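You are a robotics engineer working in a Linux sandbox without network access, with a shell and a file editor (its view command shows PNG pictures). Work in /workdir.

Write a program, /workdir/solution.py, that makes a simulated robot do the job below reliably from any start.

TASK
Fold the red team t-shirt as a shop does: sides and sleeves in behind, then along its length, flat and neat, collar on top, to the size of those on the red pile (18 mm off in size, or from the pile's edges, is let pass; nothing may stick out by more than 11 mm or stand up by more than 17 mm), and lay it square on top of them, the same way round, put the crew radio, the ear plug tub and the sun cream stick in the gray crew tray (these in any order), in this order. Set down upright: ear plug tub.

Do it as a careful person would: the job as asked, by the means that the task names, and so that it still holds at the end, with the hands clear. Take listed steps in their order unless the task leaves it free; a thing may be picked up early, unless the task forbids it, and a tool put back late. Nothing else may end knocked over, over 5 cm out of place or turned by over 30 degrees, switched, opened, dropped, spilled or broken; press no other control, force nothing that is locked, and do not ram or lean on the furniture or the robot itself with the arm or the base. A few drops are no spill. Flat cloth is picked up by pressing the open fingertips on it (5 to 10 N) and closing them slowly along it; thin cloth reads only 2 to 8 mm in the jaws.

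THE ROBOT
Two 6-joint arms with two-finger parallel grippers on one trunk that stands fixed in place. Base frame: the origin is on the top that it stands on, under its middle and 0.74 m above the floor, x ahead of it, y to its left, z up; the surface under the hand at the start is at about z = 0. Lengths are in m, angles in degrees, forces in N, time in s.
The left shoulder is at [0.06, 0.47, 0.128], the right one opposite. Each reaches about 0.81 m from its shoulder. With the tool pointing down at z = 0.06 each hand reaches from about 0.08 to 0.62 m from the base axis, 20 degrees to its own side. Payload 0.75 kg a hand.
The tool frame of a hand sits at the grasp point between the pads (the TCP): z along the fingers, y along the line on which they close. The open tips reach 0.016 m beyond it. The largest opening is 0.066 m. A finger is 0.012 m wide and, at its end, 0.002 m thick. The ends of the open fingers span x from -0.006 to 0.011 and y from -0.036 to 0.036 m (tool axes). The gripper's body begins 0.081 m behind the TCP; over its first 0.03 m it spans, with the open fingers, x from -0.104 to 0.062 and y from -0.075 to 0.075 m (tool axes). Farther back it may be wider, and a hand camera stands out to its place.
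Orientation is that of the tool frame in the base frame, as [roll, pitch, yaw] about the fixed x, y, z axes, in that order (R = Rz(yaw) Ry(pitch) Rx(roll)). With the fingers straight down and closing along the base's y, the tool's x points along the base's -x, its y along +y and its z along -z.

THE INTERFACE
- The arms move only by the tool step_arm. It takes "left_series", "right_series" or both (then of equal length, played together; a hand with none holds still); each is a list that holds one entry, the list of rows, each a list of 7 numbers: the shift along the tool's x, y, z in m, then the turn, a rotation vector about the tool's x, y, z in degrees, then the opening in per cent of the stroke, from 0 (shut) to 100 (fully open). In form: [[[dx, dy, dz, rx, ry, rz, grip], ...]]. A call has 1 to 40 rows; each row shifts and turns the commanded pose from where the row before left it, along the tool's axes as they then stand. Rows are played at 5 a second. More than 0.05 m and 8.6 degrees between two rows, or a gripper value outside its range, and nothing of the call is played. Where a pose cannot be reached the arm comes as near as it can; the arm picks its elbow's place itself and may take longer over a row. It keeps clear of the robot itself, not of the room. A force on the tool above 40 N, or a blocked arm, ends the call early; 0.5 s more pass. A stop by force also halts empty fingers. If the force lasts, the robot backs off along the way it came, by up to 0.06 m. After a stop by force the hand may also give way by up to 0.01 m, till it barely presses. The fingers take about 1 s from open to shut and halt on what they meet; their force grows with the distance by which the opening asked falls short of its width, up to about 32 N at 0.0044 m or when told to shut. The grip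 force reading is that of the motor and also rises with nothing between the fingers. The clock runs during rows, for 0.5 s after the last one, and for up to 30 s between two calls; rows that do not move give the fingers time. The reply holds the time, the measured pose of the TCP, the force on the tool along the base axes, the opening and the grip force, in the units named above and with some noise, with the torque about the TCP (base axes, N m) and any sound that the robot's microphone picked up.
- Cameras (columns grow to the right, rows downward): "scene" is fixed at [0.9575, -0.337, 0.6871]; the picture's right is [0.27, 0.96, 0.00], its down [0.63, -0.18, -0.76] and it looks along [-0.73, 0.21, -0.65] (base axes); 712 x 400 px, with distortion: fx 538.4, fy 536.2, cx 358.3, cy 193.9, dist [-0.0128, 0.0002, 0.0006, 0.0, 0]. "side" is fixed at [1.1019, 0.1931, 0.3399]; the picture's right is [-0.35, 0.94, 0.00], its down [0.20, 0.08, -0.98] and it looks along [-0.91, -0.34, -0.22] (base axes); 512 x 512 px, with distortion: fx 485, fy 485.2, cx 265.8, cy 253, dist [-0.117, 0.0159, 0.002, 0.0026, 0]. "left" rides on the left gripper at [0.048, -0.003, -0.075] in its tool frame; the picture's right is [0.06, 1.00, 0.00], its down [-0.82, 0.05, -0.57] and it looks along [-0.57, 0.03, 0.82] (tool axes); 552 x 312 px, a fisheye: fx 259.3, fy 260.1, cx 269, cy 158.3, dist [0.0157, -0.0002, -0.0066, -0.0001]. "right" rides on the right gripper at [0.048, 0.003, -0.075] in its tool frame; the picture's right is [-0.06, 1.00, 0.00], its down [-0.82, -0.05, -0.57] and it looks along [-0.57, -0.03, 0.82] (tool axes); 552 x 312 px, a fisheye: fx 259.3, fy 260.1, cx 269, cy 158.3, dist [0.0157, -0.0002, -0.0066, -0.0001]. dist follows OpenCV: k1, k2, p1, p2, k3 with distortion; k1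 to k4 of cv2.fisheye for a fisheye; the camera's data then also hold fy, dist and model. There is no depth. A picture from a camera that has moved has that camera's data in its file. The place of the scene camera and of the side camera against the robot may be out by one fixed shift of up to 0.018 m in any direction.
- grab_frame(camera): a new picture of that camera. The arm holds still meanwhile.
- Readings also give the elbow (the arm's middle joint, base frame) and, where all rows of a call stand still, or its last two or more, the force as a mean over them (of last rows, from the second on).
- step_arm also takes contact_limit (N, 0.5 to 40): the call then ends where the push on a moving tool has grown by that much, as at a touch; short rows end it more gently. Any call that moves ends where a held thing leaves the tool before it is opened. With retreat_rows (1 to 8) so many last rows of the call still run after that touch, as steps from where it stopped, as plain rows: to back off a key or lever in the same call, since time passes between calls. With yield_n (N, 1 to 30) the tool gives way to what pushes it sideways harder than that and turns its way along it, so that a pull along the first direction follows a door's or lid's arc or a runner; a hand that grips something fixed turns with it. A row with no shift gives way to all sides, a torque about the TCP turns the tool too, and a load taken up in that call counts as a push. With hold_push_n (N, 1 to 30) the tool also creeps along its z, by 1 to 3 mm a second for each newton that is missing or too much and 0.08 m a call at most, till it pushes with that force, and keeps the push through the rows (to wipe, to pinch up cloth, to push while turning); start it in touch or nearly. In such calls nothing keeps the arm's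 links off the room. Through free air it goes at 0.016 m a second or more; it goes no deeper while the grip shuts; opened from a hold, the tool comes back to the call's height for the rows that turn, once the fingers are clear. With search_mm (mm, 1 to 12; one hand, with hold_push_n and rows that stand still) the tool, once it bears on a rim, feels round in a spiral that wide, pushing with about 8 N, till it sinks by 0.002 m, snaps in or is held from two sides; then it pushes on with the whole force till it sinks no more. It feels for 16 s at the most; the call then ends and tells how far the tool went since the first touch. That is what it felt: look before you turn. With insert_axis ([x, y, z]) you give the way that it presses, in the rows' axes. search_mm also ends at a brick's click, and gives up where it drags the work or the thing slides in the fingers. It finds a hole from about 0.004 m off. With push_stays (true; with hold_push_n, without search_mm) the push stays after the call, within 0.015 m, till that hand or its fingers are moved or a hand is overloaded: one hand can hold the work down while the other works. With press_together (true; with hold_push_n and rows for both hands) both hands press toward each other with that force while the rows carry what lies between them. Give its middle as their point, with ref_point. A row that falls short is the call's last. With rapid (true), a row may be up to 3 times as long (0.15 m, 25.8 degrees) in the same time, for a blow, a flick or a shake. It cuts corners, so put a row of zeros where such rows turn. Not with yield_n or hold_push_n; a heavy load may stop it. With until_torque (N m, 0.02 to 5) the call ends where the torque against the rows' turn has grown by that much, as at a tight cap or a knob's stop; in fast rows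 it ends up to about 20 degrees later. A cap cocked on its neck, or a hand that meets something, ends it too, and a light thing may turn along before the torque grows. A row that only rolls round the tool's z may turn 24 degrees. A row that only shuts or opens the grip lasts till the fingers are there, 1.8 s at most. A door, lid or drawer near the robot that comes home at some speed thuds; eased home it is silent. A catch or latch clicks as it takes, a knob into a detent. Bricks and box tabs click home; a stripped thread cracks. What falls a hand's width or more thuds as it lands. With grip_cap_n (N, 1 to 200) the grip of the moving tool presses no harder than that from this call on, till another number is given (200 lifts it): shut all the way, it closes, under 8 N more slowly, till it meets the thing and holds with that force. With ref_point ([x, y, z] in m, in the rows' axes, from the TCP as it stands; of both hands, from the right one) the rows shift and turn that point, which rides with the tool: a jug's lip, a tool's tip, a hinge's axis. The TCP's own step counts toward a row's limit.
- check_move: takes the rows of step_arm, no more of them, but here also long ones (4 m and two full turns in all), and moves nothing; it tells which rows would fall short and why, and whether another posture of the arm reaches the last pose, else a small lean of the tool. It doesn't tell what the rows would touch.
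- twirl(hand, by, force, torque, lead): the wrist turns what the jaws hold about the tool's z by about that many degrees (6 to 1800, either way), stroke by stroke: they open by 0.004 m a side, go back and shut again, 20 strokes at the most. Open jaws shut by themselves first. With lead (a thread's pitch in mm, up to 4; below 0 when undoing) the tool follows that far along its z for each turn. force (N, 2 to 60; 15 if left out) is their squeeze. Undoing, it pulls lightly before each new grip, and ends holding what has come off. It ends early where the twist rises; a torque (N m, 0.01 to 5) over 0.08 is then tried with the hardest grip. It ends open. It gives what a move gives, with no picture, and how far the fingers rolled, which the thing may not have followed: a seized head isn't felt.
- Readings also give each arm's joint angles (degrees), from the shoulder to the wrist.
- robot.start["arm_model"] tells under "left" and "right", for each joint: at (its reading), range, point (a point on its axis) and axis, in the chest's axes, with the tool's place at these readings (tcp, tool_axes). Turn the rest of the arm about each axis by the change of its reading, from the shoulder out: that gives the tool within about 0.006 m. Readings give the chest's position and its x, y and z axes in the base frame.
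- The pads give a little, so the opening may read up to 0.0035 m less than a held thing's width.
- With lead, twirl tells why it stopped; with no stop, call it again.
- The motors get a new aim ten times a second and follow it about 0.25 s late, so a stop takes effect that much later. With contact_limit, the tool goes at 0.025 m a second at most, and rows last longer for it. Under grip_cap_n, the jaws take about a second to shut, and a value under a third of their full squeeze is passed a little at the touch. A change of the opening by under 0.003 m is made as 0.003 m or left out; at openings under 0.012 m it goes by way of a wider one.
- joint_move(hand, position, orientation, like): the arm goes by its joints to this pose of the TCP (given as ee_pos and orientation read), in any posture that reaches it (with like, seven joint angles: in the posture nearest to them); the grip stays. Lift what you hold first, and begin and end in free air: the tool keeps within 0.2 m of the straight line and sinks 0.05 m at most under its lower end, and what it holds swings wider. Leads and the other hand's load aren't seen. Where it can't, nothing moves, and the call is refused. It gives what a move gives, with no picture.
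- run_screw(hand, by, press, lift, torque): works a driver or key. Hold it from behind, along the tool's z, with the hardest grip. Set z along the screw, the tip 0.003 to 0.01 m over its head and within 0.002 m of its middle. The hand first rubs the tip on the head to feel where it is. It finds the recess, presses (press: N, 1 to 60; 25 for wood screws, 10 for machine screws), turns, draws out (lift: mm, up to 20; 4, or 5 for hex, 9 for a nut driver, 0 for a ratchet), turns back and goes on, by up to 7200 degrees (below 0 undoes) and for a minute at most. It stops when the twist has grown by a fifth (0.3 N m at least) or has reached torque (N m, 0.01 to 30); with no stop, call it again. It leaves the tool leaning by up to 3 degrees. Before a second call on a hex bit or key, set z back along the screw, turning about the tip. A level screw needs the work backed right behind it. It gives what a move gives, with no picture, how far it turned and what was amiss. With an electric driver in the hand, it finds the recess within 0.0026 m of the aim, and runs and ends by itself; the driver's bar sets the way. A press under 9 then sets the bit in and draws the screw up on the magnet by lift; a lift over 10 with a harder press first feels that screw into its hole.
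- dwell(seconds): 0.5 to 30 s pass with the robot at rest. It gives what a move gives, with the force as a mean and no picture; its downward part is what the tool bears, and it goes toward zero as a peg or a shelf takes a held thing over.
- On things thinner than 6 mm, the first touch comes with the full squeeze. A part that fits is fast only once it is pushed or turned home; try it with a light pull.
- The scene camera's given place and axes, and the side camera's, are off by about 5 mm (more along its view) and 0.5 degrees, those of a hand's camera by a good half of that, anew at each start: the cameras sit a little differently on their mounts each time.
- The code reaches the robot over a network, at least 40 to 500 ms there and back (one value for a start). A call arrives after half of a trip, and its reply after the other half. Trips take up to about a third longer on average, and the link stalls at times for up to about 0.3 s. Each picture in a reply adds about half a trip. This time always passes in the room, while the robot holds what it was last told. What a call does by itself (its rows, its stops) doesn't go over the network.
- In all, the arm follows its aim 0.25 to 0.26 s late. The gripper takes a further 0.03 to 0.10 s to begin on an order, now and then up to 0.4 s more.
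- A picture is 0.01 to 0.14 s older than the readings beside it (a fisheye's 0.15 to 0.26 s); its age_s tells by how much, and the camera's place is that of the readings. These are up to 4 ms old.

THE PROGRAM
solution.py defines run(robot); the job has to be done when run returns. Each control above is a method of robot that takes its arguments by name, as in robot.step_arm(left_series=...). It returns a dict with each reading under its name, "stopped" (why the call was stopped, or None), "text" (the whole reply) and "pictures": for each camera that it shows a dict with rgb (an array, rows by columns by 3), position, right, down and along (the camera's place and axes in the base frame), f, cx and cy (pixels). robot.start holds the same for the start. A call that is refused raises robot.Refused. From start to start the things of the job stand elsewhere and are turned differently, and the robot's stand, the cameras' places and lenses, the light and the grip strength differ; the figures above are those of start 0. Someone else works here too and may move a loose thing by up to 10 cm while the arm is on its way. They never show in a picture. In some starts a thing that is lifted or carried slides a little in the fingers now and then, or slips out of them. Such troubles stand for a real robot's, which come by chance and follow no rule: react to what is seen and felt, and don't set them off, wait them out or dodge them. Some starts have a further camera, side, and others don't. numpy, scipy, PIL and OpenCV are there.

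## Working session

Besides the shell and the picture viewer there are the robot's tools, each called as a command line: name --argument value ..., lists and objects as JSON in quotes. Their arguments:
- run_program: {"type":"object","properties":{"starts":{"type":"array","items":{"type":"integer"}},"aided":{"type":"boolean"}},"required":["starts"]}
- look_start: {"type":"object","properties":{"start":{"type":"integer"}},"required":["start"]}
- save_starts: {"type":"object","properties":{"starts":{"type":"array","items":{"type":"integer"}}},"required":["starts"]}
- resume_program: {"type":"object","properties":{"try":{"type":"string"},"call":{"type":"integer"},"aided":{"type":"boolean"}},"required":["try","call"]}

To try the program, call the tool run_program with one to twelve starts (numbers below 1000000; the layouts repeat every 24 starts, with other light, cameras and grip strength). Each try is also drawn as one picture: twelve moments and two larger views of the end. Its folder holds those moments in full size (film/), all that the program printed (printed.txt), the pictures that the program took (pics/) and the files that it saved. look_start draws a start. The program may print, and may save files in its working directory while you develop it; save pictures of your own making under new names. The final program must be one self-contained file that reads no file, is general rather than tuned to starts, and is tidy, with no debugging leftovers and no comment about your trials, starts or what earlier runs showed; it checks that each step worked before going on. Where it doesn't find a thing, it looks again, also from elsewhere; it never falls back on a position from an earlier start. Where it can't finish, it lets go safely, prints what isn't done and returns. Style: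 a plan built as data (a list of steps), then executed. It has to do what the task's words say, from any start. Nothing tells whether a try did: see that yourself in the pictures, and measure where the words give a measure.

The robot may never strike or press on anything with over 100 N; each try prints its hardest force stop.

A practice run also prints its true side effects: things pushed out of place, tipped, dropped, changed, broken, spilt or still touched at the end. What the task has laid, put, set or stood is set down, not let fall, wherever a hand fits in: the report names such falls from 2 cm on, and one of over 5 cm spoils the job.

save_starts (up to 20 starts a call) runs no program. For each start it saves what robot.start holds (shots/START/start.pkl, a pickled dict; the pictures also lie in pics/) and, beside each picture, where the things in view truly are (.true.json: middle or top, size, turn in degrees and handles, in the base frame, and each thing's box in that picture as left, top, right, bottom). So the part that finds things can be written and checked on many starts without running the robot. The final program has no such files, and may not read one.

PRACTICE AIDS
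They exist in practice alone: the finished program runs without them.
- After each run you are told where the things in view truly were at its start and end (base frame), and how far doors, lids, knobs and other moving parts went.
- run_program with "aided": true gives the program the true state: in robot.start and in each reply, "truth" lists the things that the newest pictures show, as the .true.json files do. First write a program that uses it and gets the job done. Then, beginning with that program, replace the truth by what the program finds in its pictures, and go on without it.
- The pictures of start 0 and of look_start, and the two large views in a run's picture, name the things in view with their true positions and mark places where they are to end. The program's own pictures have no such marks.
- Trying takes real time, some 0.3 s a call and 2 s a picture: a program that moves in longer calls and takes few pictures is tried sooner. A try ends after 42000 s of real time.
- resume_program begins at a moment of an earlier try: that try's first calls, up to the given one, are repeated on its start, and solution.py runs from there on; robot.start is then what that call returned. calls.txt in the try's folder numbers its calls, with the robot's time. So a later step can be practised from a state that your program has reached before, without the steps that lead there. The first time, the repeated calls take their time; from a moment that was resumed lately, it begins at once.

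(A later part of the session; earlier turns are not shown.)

```bash
cd /workdir && for f in src/[4-5]*.py; do echo "#### $f"; cat $f; done
```

```text
#### src/40_calibrate.py
# ---------------------------------------------------------------- the shirt as it lies

# One half of the shirt's pattern: u from the collar's tips to the hem, v across.
HALF_PATTERN = np.array([(0.0175, 0), (0.0155, 0.0241), (0.0088, 0.0469), (0, 0.0573), (0.0125, 0.0705),
                         (0.0503, 0.1688), (0.1198, 0.2854), (0.2239, 0.2199), (0.2067, 0.182), (0.5036, 0.182)])
SHIRT_LENGTH, BODY_HALF_WIDTH = HALF_PATTERN[-1]
SLEEVE_HALF_WIDTH = HALF_PATTERN[:, 1].max()
SHOULDER_U = 0.025
CLOTH_Z = 0.003
FOLD_HEIGHT = 0.016


@dataclass
class Shirt:
    """The shirt on a level, with its frame between the collar's tips.

    edges holds for each side that is folded in (1 left, -1 right) how far its fold lies
    from the frame's axis at the shoulder, half way down and at the far end.
    """
    frame: Frame
    length: float = SHIRT_LENGTH
    edges: dict = field(default_factory=dict)
    skew: float = 0.0
    level: float = 0.0

    def stations(self):
        return np.linspace(SHOULDER_U, self.length, 3)

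    def edge(self, side, u):
        return np.interp(u, self.stations(), self.edges[side])

    def own_outline(self):
        doubled = self.length < 0.75 * SHIRT_LENGTH
        halves = []
        for side in (1, -1):
            half = prism(HALF_PATTERN, CLOTH_Z, CLOTH_Z)
            if side in self.edges:
                top = FOLD_HEIGHT * (2 if doubled else 1) - 0.006
                half = np.vstack([half[:5], prism(np.c_[self.stations(), self.edges[side]], 0.006, top)])
            half[-1, 0] = self.length + side * self.skew
            halves.append(half * [1, side, 1, 1] + [0, 0, self.level, self.level])
        return np.vstack([halves[0], halves[1][:0:-1]])

    def outline(self):
        return placed(self.own_outline(), self.frame)

    def values(self):
        return np.concatenate([astuple(self.frame), [self.length, self.skew], *self.edges.values()])

    def with_values(self, values):
        return replace(self, frame=Frame(*values[:3]), length=values[3], skew=values[4],
                       edges=dict(zip(self.edges, values[5:].reshape(-1, 3))))

    def centred(self):
        """The same shirt with its axis midway between two side folds."""
        if len(self.edges) < 2:
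            return self
        line = np.polyfit(self.stations(), (self.edges[1] - self.edges[-1]) / 2, 1)
        frame = Frame(*self.frame.at(0, line[1])[:2], self.frame.yaw + np.degrees(line[0]))
        edges = {side: edge - side * np.polyval(line, self.stations()) for side, edge in self.edges.items()}
        return replace(self, frame=frame, edges=edges, skew=self.skew + line[0] * self.edges[1][-1])


def fit_shirt(views, guess):
    """Fit the place and the folds of a shirt. The fit's values are that shirt."""
    spread = [0.02, 0.02, 4, 0.02, 0.004] + [0.008] * 3 * len(guess.edges)
    fit = fit_outline(views, RED, lambda values: guess.with_values(values).outline(), guess.values(), spread)
    return fit._replace(values=guess.with_values(fit.values).centred())


def find_shirt(job, expected):
    """Look at the shirt from both sides, and from elsewhere if need be, and note how it lies."""
    rig, views = job.rig, []
    for shift, height, yaw in ((0, 0.22, 90), (-0.08, 0.26, 50), (0.06, 0.18, 100)):
        poses = {}
        for hand, arm in rig.arms.items():
            v = 0.06 + (expected.edges[arm.side][1] if arm.side in expected.edges else BODY_HALF_WIDTH)
            poses[hand] = Pose(expected.frame.at(expected.length / 2 + shift, arm.side * v, height),
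                               tool_axes(expected.frame.yaw - arm.side * yaw, 8), STROKE)
        views += look_from(rig, poses)
        fit = fit_shirt(views, expected)
        if fit.seen < 0.6:
            yaws = expected.frame.yaw + np.arange(-20, 21, 4)
            frame, _ = match_outline(views, RED, expected.own_outline(), yaws, [placed(PILE_OUTLINE, job.pile)])
            fit = fit_shirt(views, replace(expected, frame=frame))
        if fit.seen >= 0.6:
            job.shirt = fit.values
            return job.shirt
    raise Failed("the shirt does not have the outline that it should have")


# ---------------------------------------------------------------- calibration on the open shirt

# Looks for the left hand, mirrored for the right: u, v, height, yaw, lean, roll.
SEARCH_LOOKS = [(0.20, 0.18, 0.24, -20, -10, 0), (0.34, 0.24, 0.26, -60, -5, 0), (0.20, 0.36, 0.28, 0, -10, 0)]
CALIBRATION_LOOKS = [(0.10, 0.14, 0.22, 0, -15, 0), (0.16, 0.20, 0.13, 35, 0, 0), (0.05, 0.06, 0.08, 0, 0, 0),
                     (0.16, 0.16, 0.12, -40, 0, 22), (0.26, 0.20, 0.17, -85, 0, 0), (0.36, 0.22, 0.10, -110, 10, 0),
                     (0.38, 0.16, 0.09, -20, 15, -20), (0.30, 0.14, 0.18, 10, 5, 0)]


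def look_with_each_hand(rig, frame, looks):
    views = []
    for hand, arm in rig.arms.items():
        for u, v, z, yaw, lean, roll in looks:
            axes = tool_axes(frame.yaw + yaw * arm.side, lean, roll * arm.side)
            views += look_from(rig, {hand: Pose(frame.at(u, v * arm.side, z), axes, STROKE)})
        rig.park([hand])
    return views


def calibrate(rig, views, rough):
    """Fit the open shirt's frame and the errors of both arms and the scene camera to the shirt's outline."""
    count, pattern = len(Arm.ERROR_SPREAD), Shirt(rough).own_outline()[:, :2]
    share = {"left": slice(3, 3 + count), "right": slice(3 + count, 3 + 2 * count), "scene": slice(3 + 2 * count, None)}
    edges = [(view, view.rays(view.edge(RED)[0][::4])) for view in views]

    def residuals_for(x):
        pairs = []
        for view, rays in edges:
            errors = x[share[view.camera]]
            distances = side_distances(Frame(*x[:3]).to_own(view.on_level(rays, CLOTH_Z, errors)), pattern)
            keep = (distances.min(1) < 0.04) & (rays @ view.place(errors)[1][2] < -0.35)
            pairs.append((view, rays[keep], distances.argmin(1)[keep]))

        def residuals(x):
            corners = np.c_[Frame(*x[:3]).to_table(pattern), np.full(len(pattern), CLOTH_Z)]
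            out = []
            for view, rays, side in pairs:
                position, axes = view.place(x[share[view.camera]])
                planes = unit(np.cross(corners - position, np.roll(corners, -1, 0) - position)) @ axes
                out.append((rays * planes[side]).sum(1) * view.focal[0])
            return np.concatenate(out)
        return residuals

    spread = np.r_[0.05, 0.05, 5, Arm.ERROR_SPREAD, Arm.ERROR_SPREAD, [0.012] * 3, [0.5] * 3]
    start = np.r_[astuple(rough), np.zeros(len(spread) - 3)]
    x, misfit = robust_fit(residuals_for, start, spread, [16, 16, 12, 8, 8, 6, 4, 4, 3, 2, 2, 1.5, 1, 1, 0.7, 0.7, 0.7])
    if len(misfit) < 400 or np.median(np.abs(misfit)) > 0.5:
        return None
    rig.scene_errors = x[share["scene"]]
    for arm in rig.arms.values():
        joints = arm.joints_for(arm.pose)
        arm.errors = x[share[arm.name]]
        tcp, axes = arm.true_tcp(joints)
        arm.pose = Pose(tcp + TIP * axes[:, 2], axes, arm.pose.opening)
    return Frame(*x[:3])


def find_open_shirt(job):
    rig, base = job.rig, Frame(0, 0, 0)
    for hand, arm in rig.arms.items():
        rig.jump(hand, arm.rest_pose)
    for look in SEARCH_LOOKS:
        views = [rig.look("scene")] + look_with_each_hand(rig, base, [look])
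        rough, score = match_outline(views, RED, Shirt(base).own_outline(), range(-30, 31, 3))
        frame = score > 0.5 and calibrate(rig, views + look_with_each_hand(rig, rough, CALIBRATION_LOOKS), rough)
        if frame:
            job.shirt = Shirt(frame)
            return
    raise Failed("no open shirt is to be seen")


#### src/50_fold.py
# ---------------------------------------------------------------- folding

FOLDED_LENGTH = 0.257
FOLD_LINE = np.array([0.107, 0.101])            # from the shirt's axis, at the shoulder and at the hem
FOLDED_EDGE = np.array([0.107, 0.100, 0.100])   # where that side then ends: at the shoulder, half way, at the hem
COLLAR_X = 0.07                 # as near as the hands can work beside the trunk
AXIS_Y = {-1: -0.008, 1: 0.03}  # after each side fold, so that both hands reach the next grips
CREEP = 0.016                   # how far a fold ends beyond the fingertips that laid it
CLOTH_IN_JAWS = 0.002


def in_turn(points):
    """Way points that name both hands' poses, as one way for each hand."""
    return {hand: [point[hand] for point in points] for hand in points[0]}


def closing(pose, sink=0.0):
    """Rows that shut the fingers slowly. The hand stirs a little, so that no row waits for the fingers."""
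    rows = [pose._replace(opening=opening) for opening in np.arange(pose.opening - 0.007, 0.0125, -0.007)]
    rows = [row._replace(tip=row.tip - sink * UP * (i + 1) / len(rows)) for i, row in enumerate(rows)]
    return rows + [rows[-1]._replace(opening=0, tip=rows[-1].tip + 0.0002 * (-1) ** i * UP) for i in range(4)]


def check_held(rig, least=CLOTH_IN_JAWS):
    for hand in HANDS:
        if rig.width(hand) < least:
            raise Failed(f"the {hand} hand has lost the shirt")


def pinch(job, grips, opening):
    """Press the open fingertips on the cloth and close them slowly along it, harder if that brings up nothing."""
    rig = job.rig
    views = look_from(rig, {hand: Pose(grip.tip + 0.10 * UP, grip.axes, STROKE) for hand, grip in grips.items()})
    fit_shirt(views, job.shirt)
    for depth in (0.006, 0.010, 0.015):
        rig.move({hand: [Pose(grip.tip + 0.022 * UP, grip.axes, opening)] for hand, grip in grips.items()}, speed=0.2, rest=1)
        rows = rig.route({hand: [Pose(grip.tip - depth * UP, grip.axes)] for hand, grip in grips.items()}, speed=0.05, rest=1)
        rows = {hand: poses + closing(poses[-1]) for hand, poses in rows.items()}
        rig.run(rig.route({hand: [Pose(grip.tip + 0.008 * UP)] for hand, grip in grips.items()}, speed=0.05, rest=1, start=rows))
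        grips = {hand: grip for hand, grip in grips.items() if rig.width(hand) < CLOTH_IN_JAWS}
        if not grips:
            return
    raise Failed("the cloth does not come up between the fingers")


def leave_fold(rig, outward):
    """Let go of a fold that has been laid down, away from the cloth."""
    rig.move({hand: [Pose(arm.pose.tip + away * outward + rise * UP, None, opening)
                     for away, rise, opening in ((0.004, 0, 0.019), (0.012, 0, 0.026), (0.022, 0.006, None),
                                                 (0.03, 0.03, None), (0.025, 0.12, None))]
              for hand, arm in rig.arms.items()}, speed=0.12)
    rig.park()


def draw_near(job):
    """Slide the open shirt toward the robot under the fingertips, to leave room for the pile beyond it."""
    rig = job.rig
    for _ in range(3):
        frame = job.shirt.frame
        back = frame.x - COLLAR_X
        if back < 0.012:
            return
        way = [{hand: Pose(frame.at(0.12 - along, 0.12 * arm.side, z), tool_axes(frame.yaw), STROKE) for hand, arm in rig.arms.items()}
               for along, z in ((0, 0.1), (0, 0.02), (0, -0.003), (back, -0.003), (back, 0.02), (back, 0.1))]
        rig.move(in_turn(way[:2]), speed=TRAVEL)
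        rig.move(in_turn(way[2:5]), speed=0.06)
        rig.move(in_turn(way[5:]), speed=TRAVEL)
        find_shirt(job, Shirt(Frame(*frame.at(-back, 0)[:2], frame.yaw)))
    raise Failed("the shirt does not slide")


def fold_side(job, side):
    """Lift the fold line at shoulder and hem till side and sleeve hang, then lay the line outward over them."""
    rig, shirt, frame = job.rig, job.shirt, job.shirt.frame
    shoulder_u, hem_u = 0.055, SHIRT_LENGTH - 0.039
    line = FOLD_LINE + (np.clip((FOLDED_EDGE - shirt.edges[-side])[::2], -0.008, 0.008) if shirt.edges else 0)
    flap = [SLEEVE_HALF_WIDTH, BODY_HALF_WIDTH] - line
    drag = max(side * (AXIS_Y[side] - frame.y) - CREEP, 0.005)
    height, travel = flap + [0.012, 0.03], flap + [0.022, 0.06 - min(drag, 0.04)]
    hands = HANDS[::-side]      # at the shoulder, at the hem
    spots = [frame.at(u, side * v, CLOTH_Z) for u, v in zip((shoulder_u, hem_u), line)]
    leans = [rig.arms[hand].lean_to_reach(spot, frame.yaw) for hand, spot in zip(hands, spots)]

    def taut(inward, z, slack, roll):
        """Both hands, with the fold line stretched between them."""
        v = side * (line - inward)
        run = np.sqrt((hem_u - shoulder_u + 0.003 - 0.6 * slack) ** 2 - (v[1] - v[0]) ** 2 - (z[1] - z[0]) ** 2)
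        tilt, yaw = np.degrees(np.arctan2([z[0] - z[1], v[1] - v[0]], run)) + [0, frame.yaw]
        return {hands[0]: Pose(frame.at(hem_u + slack - run, v[0], z[0]), tool_axes(yaw, leans[0] - tilt)),
                hands[1]: Pose(frame.at(hem_u + slack, v[1], z[1]), tool_axes(yaw, leans[1] - tilt / 2, -side * roll))}

    pinch(job, {hand: Pose(spot, tool_axes(frame.yaw, lean)) for hand, spot, lean in zip(hands, spots, leans)}, 0.04)
    up = [taut(travel * share ** 1.6, 0.011 + (height - 0.011) * share, 0.005 * share, 30 * share)
          for share in (0.2, 0.45, 0.72, 1)]
    down = [taut(travel * (1 - out), height + (0.013 - height) * sunk, 0.005 * (1 - out), 30 * min(1, 2.4 - 2 * out))
            for out, sunk in ((0.12, 0.14), (0.4, 0.62), (0.6, 0.76), (0.8, 0.88), (1, 1))]
    rig.move(in_turn(up), speed=0.17, rest=1)
    check_held(rig)
    rig.move(in_turn(down + [taut(-drag, np.full(2, 0.013), 0, 12)]), speed=0.15)
    check_held(rig)
    leave_fold(rig, heading(frame.yaw + side * 90))
    moved = Frame(*frame.at(0, side * (drag + CREEP))[:2], frame.yaw)
    find_shirt(job, replace(shirt, frame=moved, edges={**shirt.edges, side: FOLDED_EDGE}))


# The stroke that gathers the lower half under the upper one: the fold's way along the shirt, and its height.
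GATHERING_STROKE = [(-0.025, 0.04), (-0.07, 0.09), (-0.135, 0.118), (-0.235, 0.125), (-0.14, 0.118), (-0.065, 0.08),
                    (-0.028, 0.035), (-0.017, 0.02)]


def across(rig, shirt, frame, along, z, spread=0.0):
    """Both hands on a line across the shirt, each near its side and closing along the shirt."""
    return {hand: Pose(frame.at(along, arm.side * (shirt.edge(arm.side, FOLDED_LENGTH) - 0.02 + spread), z),
                       tool_axes(frame.yaw - 90 * arm.side, 33)) for hand, arm in rig.arms.items()}


def fold_length(job):
    """Lift the shirt across its middle, draw the lower half in behind the upper one and lay the fold down again."""
    rig, shirt, frame = job.rig, job.shirt, job.shirt.frame
    pinch(job, across(rig, shirt, frame, FOLDED_LENGTH, CLOTH_Z), 0.05)
    rig.move(in_turn([across(rig, shirt, frame, FOLDED_LENGTH + along, z, 0.002) for along, z in GATHERING_STROKE]), speed=0.17)
    check_held(rig)
    leave_fold(rig, heading(frame.yaw))
    moved = Frame(*frame.at(0.01, 0)[:2], frame.yaw)
    edges = {side: shirt.edge(side, np.linspace(SHOULDER_U, FOLDED_LENGTH, 3)) + 0.002 for side in shirt.edges}
    find_shirt(job, Shirt(moved, FOLDED_LENGTH - 0.01, edges))
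```

```bash
cd /workdir && for f in src/[6-9]*.py; do echo "#### $f"; cat $f; done
```

```text
#### src/60_pile.py
# ---------------------------------------------------------------- the pile
# The pile stands where only the left hand reaches. It is pushed to where both do, and back afterwards.

PILE_OUTLINE = prism([(-0.111, 0.094), (-0.088, 0.104), (0.02, 0.104), (0.110, 0.093), (0.116, 0.02), (0.106, -0.096),
                      (-0.04, -0.105), (-0.090, -0.104), (-0.100, -0.089), (-0.119, -0.089)], 0.008, 0.031)
PILE_HEIGHT = 0.041
PILE_GAP = 0.025                # left between the shirt's fold and the pile
# A face to push on: the way in which that moves the pile, and how far from its middle the fingertips then are.
Face = namedtuple("Face", "way depth")
LEFT_FACE, RIGHT_FACE, NEAR_FACE, FAR_FACE = Face(-95, 0.102), Face(92, 0.102), Face(0, 0.122), Face(178, 0.117)
# A push: its length, the way's bend (1/m) at its start and end, and by how many degrees the way slants to the face.
Push = namedtuple("Push", "length first last slant")
PUSH_STATIONS, LONGEST_PUSH = 10, 0.15
TURNING_ARM = 0.011             # a push this far beside the middle bends the pile's way by 1/m
PUSH_LEANS = sorted(range(8, 51, 2), key=lambda lean: abs(lean - 28))
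PILE_LOOKS = [(0.26, 0.45, 0.28, 0), (0.28, 0.28, 0.28, -10), (0.32, 0.58, 0.26, 10)]


def look_over(rig, frame):
    """A picture from the left hand with all of the pile in it."""
    way = frame.at(0, 0) - rig.arms["left"].shoulder
    yaw, far = np.degrees(np.arctan2(way[1], way[0])), np.clip(np.hypot(*way[:2]) - 0.36, 0, 0.25)
    tip = frame.at(0, 0, 0.28 - 0.12 * far) - (0.08 + 0.36 * far) * heading(yaw)
    return look_from(rig, {"left": Pose(tip, tool_axes(yaw, 92 * far - 15), STROKE)})


def find_pile(job):
    """Look down on the pile where it is thought to be, or else search for it."""
    rig, outline = job.rig, job.pile_outline
    taken = [] if job.shirt.level else [job.shirt.outline()]
    for look in [None] * bool(job.pile) + PILE_LOOKS:
        guess = job.pile
        if look:
            views = look_from(rig, {"left": Pose(np.array(look[:3]), tool_axes(look[3], -10), STROKE)})
            guess, score = match_outline(views, RED, outline, range(-45, 46, 5), taken)
            if score < 0.45:
                continue
        fit = fit_place(look_over(rig, guess), RED, outline, guess)
        if fit.seen > 0.45:
            job.pile = fit.values
            return job.pile
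    raise Failed("the pile is not to be seen")


def note_pile(job):
    job.pile_home = find_pile(job)
    job.rig.park(["left"])


def pushed_along(pile, face, push):
    """The frames through which a push on one face moves the pile."""
    share = np.linspace(0, 1, PUSH_STATIONS + 1)
    yaws = pile.yaw + np.degrees(push.length * (push.first * share + (push.last - push.first) * share ** 2 / 2))
    way = np.radians((yaws[1:] + yaws[:-1]) / 2 + face.way + push.slant)
    x, y = np.cumsum(np.c_[[pile.x, pile.y], np.stack([np.cos(way), np.sin(way)]) * push.length / PUSH_STATIONS], 1)
    return [Frame(*values) for values in zip(x, y, yaws)]


def plan_push(pile, face, cost):
    """The push whose frames have the least cost, the shorter and straighter the better."""
    def effort(values):
        push = Push(*values)
        return cost(pushed_along(pile, face, push)) + push.length * (1 + (push.first ** 2 + push.last ** 2) / 4 + push.slant ** 2 / 25)

    starts = [(length, first, last, 1) for length in np.arange(0.02, 0.55, 0.04) for first in (-3, -1, 1, 3) for last in (-3, -1, 1, 3)]
    bounds = [(0, 0.55), (-4, 4), (-4, 4), (-7, 7)]
    return Push(*optimize.minimize(effort, min(starts, key=effort), bounds=bounds, method="L-BFGS-B").x)


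def at_face(arm, face, pile, aside, gap=0.0):
    """The pose with both open fingertips at the foot of a face, or None if that is out of reach."""
    yaw = pile.yaw + face.way
    tip = pile.at(0, 0, 0.005) - (face.depth + gap) * heading(yaw) - aside * heading(yaw + 90)
    poses = (Pose(tip, tool_axes(yaw - 180, -lean) if face is FAR_FACE else tool_axes(yaw, lean), STROKE) for lean in PUSH_LEANS)
    return next((pose for pose in poses if arm.stretch(tip, pose.axes) < WRIST_REACH), None)


def push_pile(job, face, push):
    """Do the first part of a push, with the hand that gets farther, and look where the pile has got to."""
    rig, share = job.rig, min(1, LONGEST_PUSH / max(push.length, 0.001))
    push = push._replace(length=share * push.length, last=push.first + share * (push.last - push.first))
    frames = pushed_along(job.pile, face, push)
    best_aside = TURNING_ARM * (push.first + push.last) / 2 + face.depth * np.tan(np.radians(push.slant))
    for aside in np.clip(best_aside + np.array([0, -0.02, 0.02, -0.04, 0.04, -0.07, 0.07]), -0.05, 0.05):
        ways = {hand: list(takewhile(bool, [at_face(arm, face, frames[0], aside, 0.02)]
                                     + [at_face(arm, face, frame, aside) for frame in frames]))
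                for hand, arm in rig.arms.items()}
        hand = max(HANDS, key=lambda hand: len(ways[hand]))
        if len(ways[hand]) > 3:
            break
    else:
        raise Failed("no hand reaches the side of the pile")
    start, *way = ways[hand]
    if hand == "right":
        rig.park(["left"])
    job.pile = frames[len(way) - 1]
    onward = heading(job.pile.yaw + face.way)
    rig.move({hand: [start._replace(tip=start.tip + 0.12 * UP), start]}, speed=0.2)
    rig.move({hand: way}, speed=0.08, rest=1)
    end = way[-1].tip + np.clip((way[-1].tip - rig.where(hand).tip) @ onward, 0, 0.015) * onward
    rig.move({hand: [Pose(end)]}, speed=0.05, rest=1)
    rig.move({hand: [Pose(end - 0.02 * onward + 0.008 * UP), Pose(end - 0.025 * onward + 0.12 * UP)]}, speed=0.2)
    if hand == "right":
        rig.park(["right"])
    find_pile(job)


def off_by(pile, goal, along, aside, turned):
    """The squares of how far the pile is from a goal, each in units of what may pass."""
    return ((np.r_[goal.to_own(pile.at(0, 0)), pile.yaw - goal.yaw] / [along, aside, turned]) ** 2).sum()


def fetch_pile(job):
    """Push the pile round the gathered shirt till it stands in line with it, just beyond its fold."""
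    shirt = job.shirt
    job.pile_home = find_pile(job)
    goal = Frame(*shirt.frame.at(shirt.length + PILE_GAP + 0.118, 0)[:2], shirt.frame.yaw)
    keep_clear = points_along(shirt.outline()[:, :2], 40)

    def crowding(frames):
        room = min((np.abs(pile.to_own(keep_clear)) - [0.118, 0.105]).max(1).min() for pile in frames[2::2])
        return (max(0, 0.018 - room) / 0.003) ** 2

    def toward(goal, *passes):
        return lambda frames: off_by(frames[-1], goal, *passes) + crowding(frames)

    corner = Frame(*goal.at(0.008, 0.29)[:2], goal.yaw + 4)
    for _ in range(12):
        along, aside = goal.to_own(job.pile.at(0, 0))
        if off_by(job.pile, goal, 0.025, 0.009, 5) < 1:
            return job.rig.park(["left"])
        if aside > 0.32:
            face, cost = LEFT_FACE, toward(corner, 0.04, 0.005, 4)
        elif aside > 0.23 and along < -0.005:
            face, cost = NEAR_FACE, toward(corner, 0.005, 0.03, 3)
        else:
            face, cost = LEFT_FACE if aside > 0 else RIGHT_FACE, toward(goal, 0.012, 0.004, 2)
        push_pile(job, face, plan_push(job.pile, face, cost))
    raise Failed("the pile does not get in line with the shirt")


# The fold's way onto the pile: along the pile from its middle, and the height.
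LAYING_STROKE = [(-0.145, 0.06), (-0.125, 0.11), (-0.08, 0.13), (0.0, 0.14), (0.055, 0.145), (0.085, 0.11), (0.102, 0.06)]


def lay_on_pile(job):
    """Draw the fold up over the pile to its far edge. The near edge smooths out the lower half."""
    rig, pile = job.rig, job.pile
    shirt = find_shirt(job, job.shirt)
    pinch(job, across(rig, shirt, shirt.frame, shirt.length - 0.014, CLOTH_Z + 0.004), 0.04)
    rig.move(in_turn([across(rig, shirt, pile, along, z, 0.002) for along, z in LAYING_STROKE]), speed=0.12)
    check_held(rig)
    leave_fold(rig, heading(pile.yaw))
    job.shirt = replace(shirt, frame=Frame(*pile.at(0.118 - shirt.length, 0)[:2], pile.yaw), level=PILE_HEIGHT)
    fit = fit_shirt(look_over(rig, pile), job.shirt)
    job.shirt = fit.values
    corners = pile.to_own(job.shirt.outline())
    if fit.seen < 0.5 or np.abs(np.r_[corners.max(0), -corners.min(0)] - [0.122, 0.1075] * 2).max() > 0.018:
        raise Failed("the shirt does not lie square on the pile")


def return_pile(job):
    home = job.pile_home
    if job.shirt.level:
        job.pile_outline = np.c_[job.pile.to_own(job.shirt.outline()), job.shirt.outline()[:, 2:]]

    def cost(frames):
        return off_by(frames[-1], home, 0.01, 0.01, 4)

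    for _ in range(10):
        if cost([job.pile]) < 1:
            break
        if not at_face(job.rig.arms["left"], RIGHT_FACE, job.pile, 0, 0.02):
            face, push = RIGHT_FACE, Push(LONGEST_PUSH, 0, 0, 5)    # unturned, the face comes within the left hand's reach
        else:
            choices = [(face, plan_push(job.pile, face, cost)) for face in (RIGHT_FACE, FAR_FACE, LEFT_FACE)]
            face, push = min(choices, key=lambda choice: cost(pushed_along(job.pile, *choice)))
        if push.length < 0.006:
            break
        push_pile(job, face, push)
    job.rig.park(["left"])
    if np.hypot(job.pile.x - home.x, job.pile.y - home.y) > 0.04 or abs(job.pile.yaw - home.yaw) > 25:
        raise Failed("the pile is not back in its place")


#### src/70_tray.py
# ---------------------------------------------------------------- the things for the tray

# A way in which a thing can rest: the corners of its coloured body and of its white cap, if it has one.
# What is not round from above has its length along u. grip_z is that of the fingertips over its foot.
Shape = namedtuple("Shape", "solids round grip_z")
# The slot is its place in the tray, whose u points away from the robot.
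Thing = namedtuple("Thing", "name colour width force slot shapes")
Place = namedtuple("Place", "frame shape")


def rounded_box(half_length, half_width, corner):
    return np.array([(u * (half_length - corner * a), v * (half_width - corner * b))
                     for u, v in ((1, 1), (1, -1), (-1, -1), (-1, 1)) for a, b in ((1, 0), (0, 1))[::u * v]])


def solid(corners, low, high):
    return np.array([(*corner[:2], z) for corner in corners for z in (low, high)])


def capped_cylinder(radius, cap_radius, cap_z, height, grip_z):
    """Its shapes, upright and lying."""
    circle = np.array([heading(angle) for angle in range(0, 360, 15)])
    solids = [solid(radius * circle, 0, cap_z), solid(cap_radius * circle, cap_z, height)]
    return [Shape(solids, True, grip_z), Shape([s[:, ::-1] + [-height / 2, 0, cap_radius] for s in solids], False, 0.005)]


STICK = Thing("sun cream stick", ORANGE, 0.035, 12, (-0.045, -0.048), capped_cylinder(0.017, 0.018, 0.054, 0.07, 0.022))
TUB = Thing("ear plug tub", BLUE, 0.041, 12, (0.042, -0.044), capped_cylinder(0.0197, 0.021, 0.029, 0.045, 0.012))
RADIO = Thing("crew radio", YELLOW, 0.052, 25, (0, 0.032), [Shape([solid(rounded_box(0.045, 0.026, 0.006), 0.002, 0.027)], False, 0.005)])
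THINGS = (STICK, TUB, RADIO)
TRAY_OUTLINE = prism(rounded_box(0.089, 0.089, 0.008), 0.026, 0.03)
TRAY_HEIGHT, TRAY_FLOOR, TRAY_INSIDE = 0.03, 0.004, 0.087
TRAY_LOOKS = [(0.26, -0.35, 0.28, 0, -10), (0.40, -0.30, 0.26, 0, 0), (0.30, -0.15, 0.28, 0, -10),
              (0.32, -0.50, 0.28, 0, -10), (0.44, -0.48, 0.24, 80, 0), (0.16, -0.30, 0.26, 0, -10)]


def solids_at(place):
    return [np.c_[place.frame.to_table(points[:, :2]), points[:, 2]] for points in place.shape.solids]


def top_of(place):
    return max(points[:, 2].max() for points in place.shape.solids)


def silhouette(view, place):
    """How much of each pixel a thing's coloured body would cover."""
    canvas = np.zeros(2 * np.array(view.rgb.shape[:2]), np.uint8)
    for points, shade in sorted(zip(solids_at(place), (255, 0)), key=lambda s: -np.linalg.norm(s[0].mean(0) - view.place()[0])):
        cv2.fillConvexPoly(canvas, cv2.convexHull(np.round(32 * view.pixels(points) + 8).astype(np.int32)), shade, shift=4)
    return cv2.resize(canvas, view.rgb.shape[1::-1], interpolation=cv2.INTER_AREA) / np.float32(255)


def fit_silhouette(view, patch, shape, yaw):
    """The place at which the shape covers a patch of the picture best, and how well, 1 at best."""
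    open_to_view = patch | (view.hsv[..., 2] > 0.2)

    def middle(image):
        return view.on_level(view.rays(ndimage.center_of_mass(image)[::-1]), shape.solids[0][:, 2].mean())[0]

    spot = target = middle(patch)
    for _ in range(3):
        drawn = silhouette(view, Place(Frame(*spot, yaw), shape))
        if drawn.any():
            spot = spot + 0.8 * (target - middle(drawn))

    def place(x):
        return Place(Frame(*(spot + x[:2] / 200), yaw + (0 if shape.round else 15 * x[2])), shape)

    def misfit(x):
        drawn = silhouette(view, place(x))
        return -drawn[patch].sum() / (patch.sum() + drawn[open_to_view].sum() - drawn[patch].sum())

    best = optimize.minimize(misfit, np.zeros(3), method="Nelder-Mead",
                             options={"initial_simplex": np.eye(4, 3), "xatol": 0.05, "fatol": 0.003})
    return place(best.x), -best.fun


def spot_thing(view, thing):
    """Where and how the thing rests in this view, or None."""
    labels, count = ndimage.label(view.mask(thing.colour))
    patches = []
    for patch in (labels == label for label in range(1, count + 1)):
        points = view.on_level(view.rays(np.argwhere(patch)[:, ::-1]), 0.02)
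        if len(points) > 50 and np.ptp(points, axis=0).max() < 0.15 and np.linalg.norm(points.mean(0) - [0.3, -0.3]) < 0.45:
            patches.append(patch)
    fits = []
    for shape in thing.shapes:
        yaws = [0] if shape.round else range(0, 180 * len(shape.solids), 60)
        fits += [fit_silhouette(view, patch, shape, yaw) for patch in patches for yaw in yaws]
        if any(match > 0.8 for _, match in fits):
            break
    return max((fit for fit in fits if fit[1] > 0.6), key=lambda fit: fit[1], default=[None])[0]


def spot_tray(view):
    rough, score = match_outline([view], GRAY, TRAY_OUTLINE, range(-45, 45, 5))
    fit = fit_place([view], GRAY, TRAY_OUTLINE, rough)
    return fit.values if score > 0.3 and fit.seen > 0.6 else None


def survey(job, sought):
    """Look from one place after another till the tray and the sought thing have been seen."""
    job.tray = job.places[sought.name] = None
    for x, y, z, yaw, lean in TRAY_LOOKS:
        view, = look_from(job.rig, {"right": Pose(np.array([x, y, z]), tool_axes(yaw, lean), STROKE)})
        job.tray = job.tray or spot_tray(view)
        for thing in THINGS:
            job.places[thing.name] = spot_thing(view, thing) or job.places.get(thing.name)
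        if job.tray and job.places[sought.name]:
            return job.places[sought.name]
    raise Failed(f"the {sought.name if job.tray else 'tray'} is not to be seen")


def in_tray(job, place):
    return np.abs(job.tray.to_own(np.vstack(solids_at(place)))).max() < TRAY_INSIDE


def obstacles(job, thing):
    """Points round the tray and round each of the other things, with their heights."""
    others = [job.places[other.name] for other in THINGS if other is not thing and job.places.get(other.name)]
    return [(points_along(placed(TRAY_OUTLINE, job.tray)[:, :2]), TRAY_HEIGHT)] + [
        (points_along(cv2.convexHull(np.vstack(solids_at(place))[:, :2].astype(np.float32))[:, 0], 30), top_of(place) + TRAY_FLOOR)
        for place in others]


def gap(points, others):
    return np.linalg.norm(points[:, None, :2] - others[:, :2], axis=-1).min()


def hand_yaw(job, thing, place):
    """The yaw at which the open fingers have most room round the thing, and the hand reaches it well."""
    arm, frame = job.rig.arms["right"], place.frame
    if not place.shape.round:
        return (frame.yaw + 70) % 180 - 70

    def merit(yaw):
        fingers = Frame(frame.x, frame.y, yaw).to_table([(0, 0.036), (0, -0.036), (0, 0.052), (0, -0.052)])
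        room = min(0.022, *(gap(fingers, points) for points, _ in obstacles(job, thing)))
        return room - arm.lean_to_reach(frame.at(0, 0, 0.04), yaw) / 3000 - abs(yaw - 15) / 3e4
    return max(range(-60, 91, 10), key=merit)


def holds(rig, thing):
    return -0.007 < rig.width("right") - thing.width < 0.005


def take(job, thing):
    """Grip the thing, once a last look from close by has it where it was.

    Gives the hand's pose as it would be with the thing on the bare table, or None.
    """
    rig, arm, place = job.rig, job.rig.arms["right"], job.places[thing.name]
    for _ in range(4):
        yaw = hand_yaw(job, thing, place)
        lean = arm.lean_to_reach(place.frame.at(0, 0, 0.04), yaw)
        above = Pose(place.frame.at(0, 0, max(top_of(place) + 0.03, 0.09)) - 0.035 * heading(yaw), tool_axes(yaw, lean), STROKE)
        rig.move({"right": [above._replace(tip=above.tip + 0.03 * UP)]}, speed=TRAVEL)
        expected, place = place, spot_thing(*look_from(rig, {"right": above}), thing)
        if not place:
            return None
        job.places[thing.name] = place
        if np.linalg.norm(place.frame.at(0, 0) - expected.frame.at(0, 0)) < 0.015 and place.shape is expected.shape:
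            break
    yaw = yaw if place.shape.round else hand_yaw(job, thing, place)
    floor = TRAY_FLOOR if in_tray(job, place) else 0
    axes = tool_axes(yaw, lean)
    grip = Pose(place.frame.at(0, 0, floor + place.shape.grip_z) + (0.002 + 0.012 * np.tan(np.radians(lean))) * heading(yaw), axes, STROKE)
    rig.move({"right": [grip._replace(tip=grip.tip + (top_of(place) + 0.015 - place.shape.grip_z) * UP), grip]}, speed=0.07, rest=1)
    rig.run({"right": [grip._replace(opening=0)] * 3}, grip_cap_n=thing.force)
    return grip._replace(tip=grip.tip - floor * UP, opening=0) if holds(rig, thing) else None


def set_down(job, thing, grip):
    """Carry the thing just high enough to its slot, and set it on the tray's floor."""
    rig, place = job.rig, job.places[thing.name]
    slot = Frame(*job.tray.at(*thing.slot)[:2], job.tray.yaw)
    rotation = turn(UP * (hand_yaw(job, thing, place._replace(frame=slot)) - np.degrees(np.arctan2(-grip.axes[0, 1], grip.axes[1, 1]))))
    goal = Pose(slot.at(0, 0, TRAY_FLOOR) + rotation @ (grip.tip - place.frame.at(0, 0)), rotation @ grip.axes, 0)
    way = np.linspace(place.frame.at(0, 0), slot.at(0, 0), 20)
    lift = 0.016 + max([TRAY_HEIGHT] + [height for points, height in obstacles(job, thing) if gap(way, points) < thing.width / 2 + 0.014])
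    rig.move({"right": [grip._replace(tip=grip.tip + lift * UP)]}, speed=0.08)
    rig.move({"right": [goal._replace(tip=goal.tip + (lift - TRAY_FLOOR) * UP)]}, speed=0.12, rest=1)
    if holds(rig, thing):
        rig.move({"right": [goal._replace(tip=goal.tip - 0.002 * UP)]}, speed=0.05, rest=2)


def raise_hand(rig, hand):
    """Open the fingers just enough and go straight up."""
    arm = rig.arms[hand]
    rig.move({hand: [Pose(None, None, max(arm.pose.opening, min(rig.width(hand) + 0.018, STROKE)))]}, rest=2)
    rig.move({hand: [Pose(np.array([*arm.pose.tip[:2], max(arm.pose.tip[2], 0.12)]))]}, speed=0.12)


def put_in_tray(job, thing):
    rig = job.rig
    for _ in range(6):
        if in_tray(job, survey(job, thing)):
            return
        try:
            grip = take(job, thing)
            if grip:
                set_down(job, thing, grip)
            raise_hand(rig, "right")
        except Failed as trouble:
            print(f"{thing.name}: {trouble}; trying again")
            raise_hand(rig, "right")
            rig.jump("right", rig.arms["right"].rest_pose)
    raise Failed(f"the {thing.name} does not stay in the fingers or in the tray")


def check_tray(job):
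    for thing in THINGS:
        put_in_tray(job, thing)


#### src/80_plan.py
# ---------------------------------------------------------------- the plan

@dataclass
class Job:
    """The robot and what has been seen of the things."""
    rig: Rig
    shirt: Shirt = None
    pile: Frame = None
    pile_home: Frame = None
    pile_outline: np.ndarray = field(default_factory=PILE_OUTLINE.copy)
    tray: Frame = None
    places: dict = field(default_factory=dict)


Step = namedtuple("Step", "name what action arguments needs")

PLAN = [
    Step("shirt", "find the open shirt", find_open_shirt, (), None),
    Step("pile", "find the pile", note_pile, (), "shirt"),
    Step("near", "draw the shirt near", draw_near, (), "pile"),
    Step("right", "fold the right side and sleeve in behind", fold_side, (-1,), "near"),
    Step("left", "fold the left side and sleeve in behind", fold_side, (1,), "right"),
    Step("length", "fold the shirt along its length", fold_length, (), "left"),
    Step("fetch", "bring the pile within reach of both hands", fetch_pile, (), "length"),
    Step("lay", "lay the shirt square on the pile", lay_on_pile, (), "fetch"),
    Step("return", "push the pile back to its place", return_pile, (), "length"),
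    Step("stick", "put the sun cream stick in the tray", put_in_tray, (STICK,), "shirt"),
    Step("tub", "stand the ear plug tub in the tray", put_in_tray, (TUB,), "shirt"),
    Step("radio", "put the crew radio in the tray", put_in_tray, (RADIO,), "shirt"),
    Step("tray", "see that all three are in the tray", check_tray, (), "shirt"),
]


#### src/90_run.py
def let_go(rig):
    """Lower what the hands hold, open them and bring them clear."""
    for hand, arm in rig.arms.items():
        try:
            if arm.pose.opening == 0 and rig.width(hand) >= CLOTH_IN_JAWS:
                rig.play(rig.route({hand: [Pose(arm.pose.tip * [1, 1, 0] + 0.01 * UP)]}, speed=0.05), contact_limit=12)
            raise_hand(rig, hand)
            rig.jump(hand, arm.rest_pose)
        except (Failed, rig.robot.Refused) as trouble:
            print(f"The {hand} hand could not be brought clear: {trouble}")


def run(robot):
    job, done = Job(Rig(robot)), {None}
    for step in PLAN:
        if step.needs not in done:
            print(f"Not done: {step.what}")
            continue
        try:
            step.action(job, *step.arguments)
            done.add(step.name)
        except (Failed, robot.Refused) as trouble:
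            print(f"Not done: {step.what} ({trouble})")
            let_go(job.rig)
```

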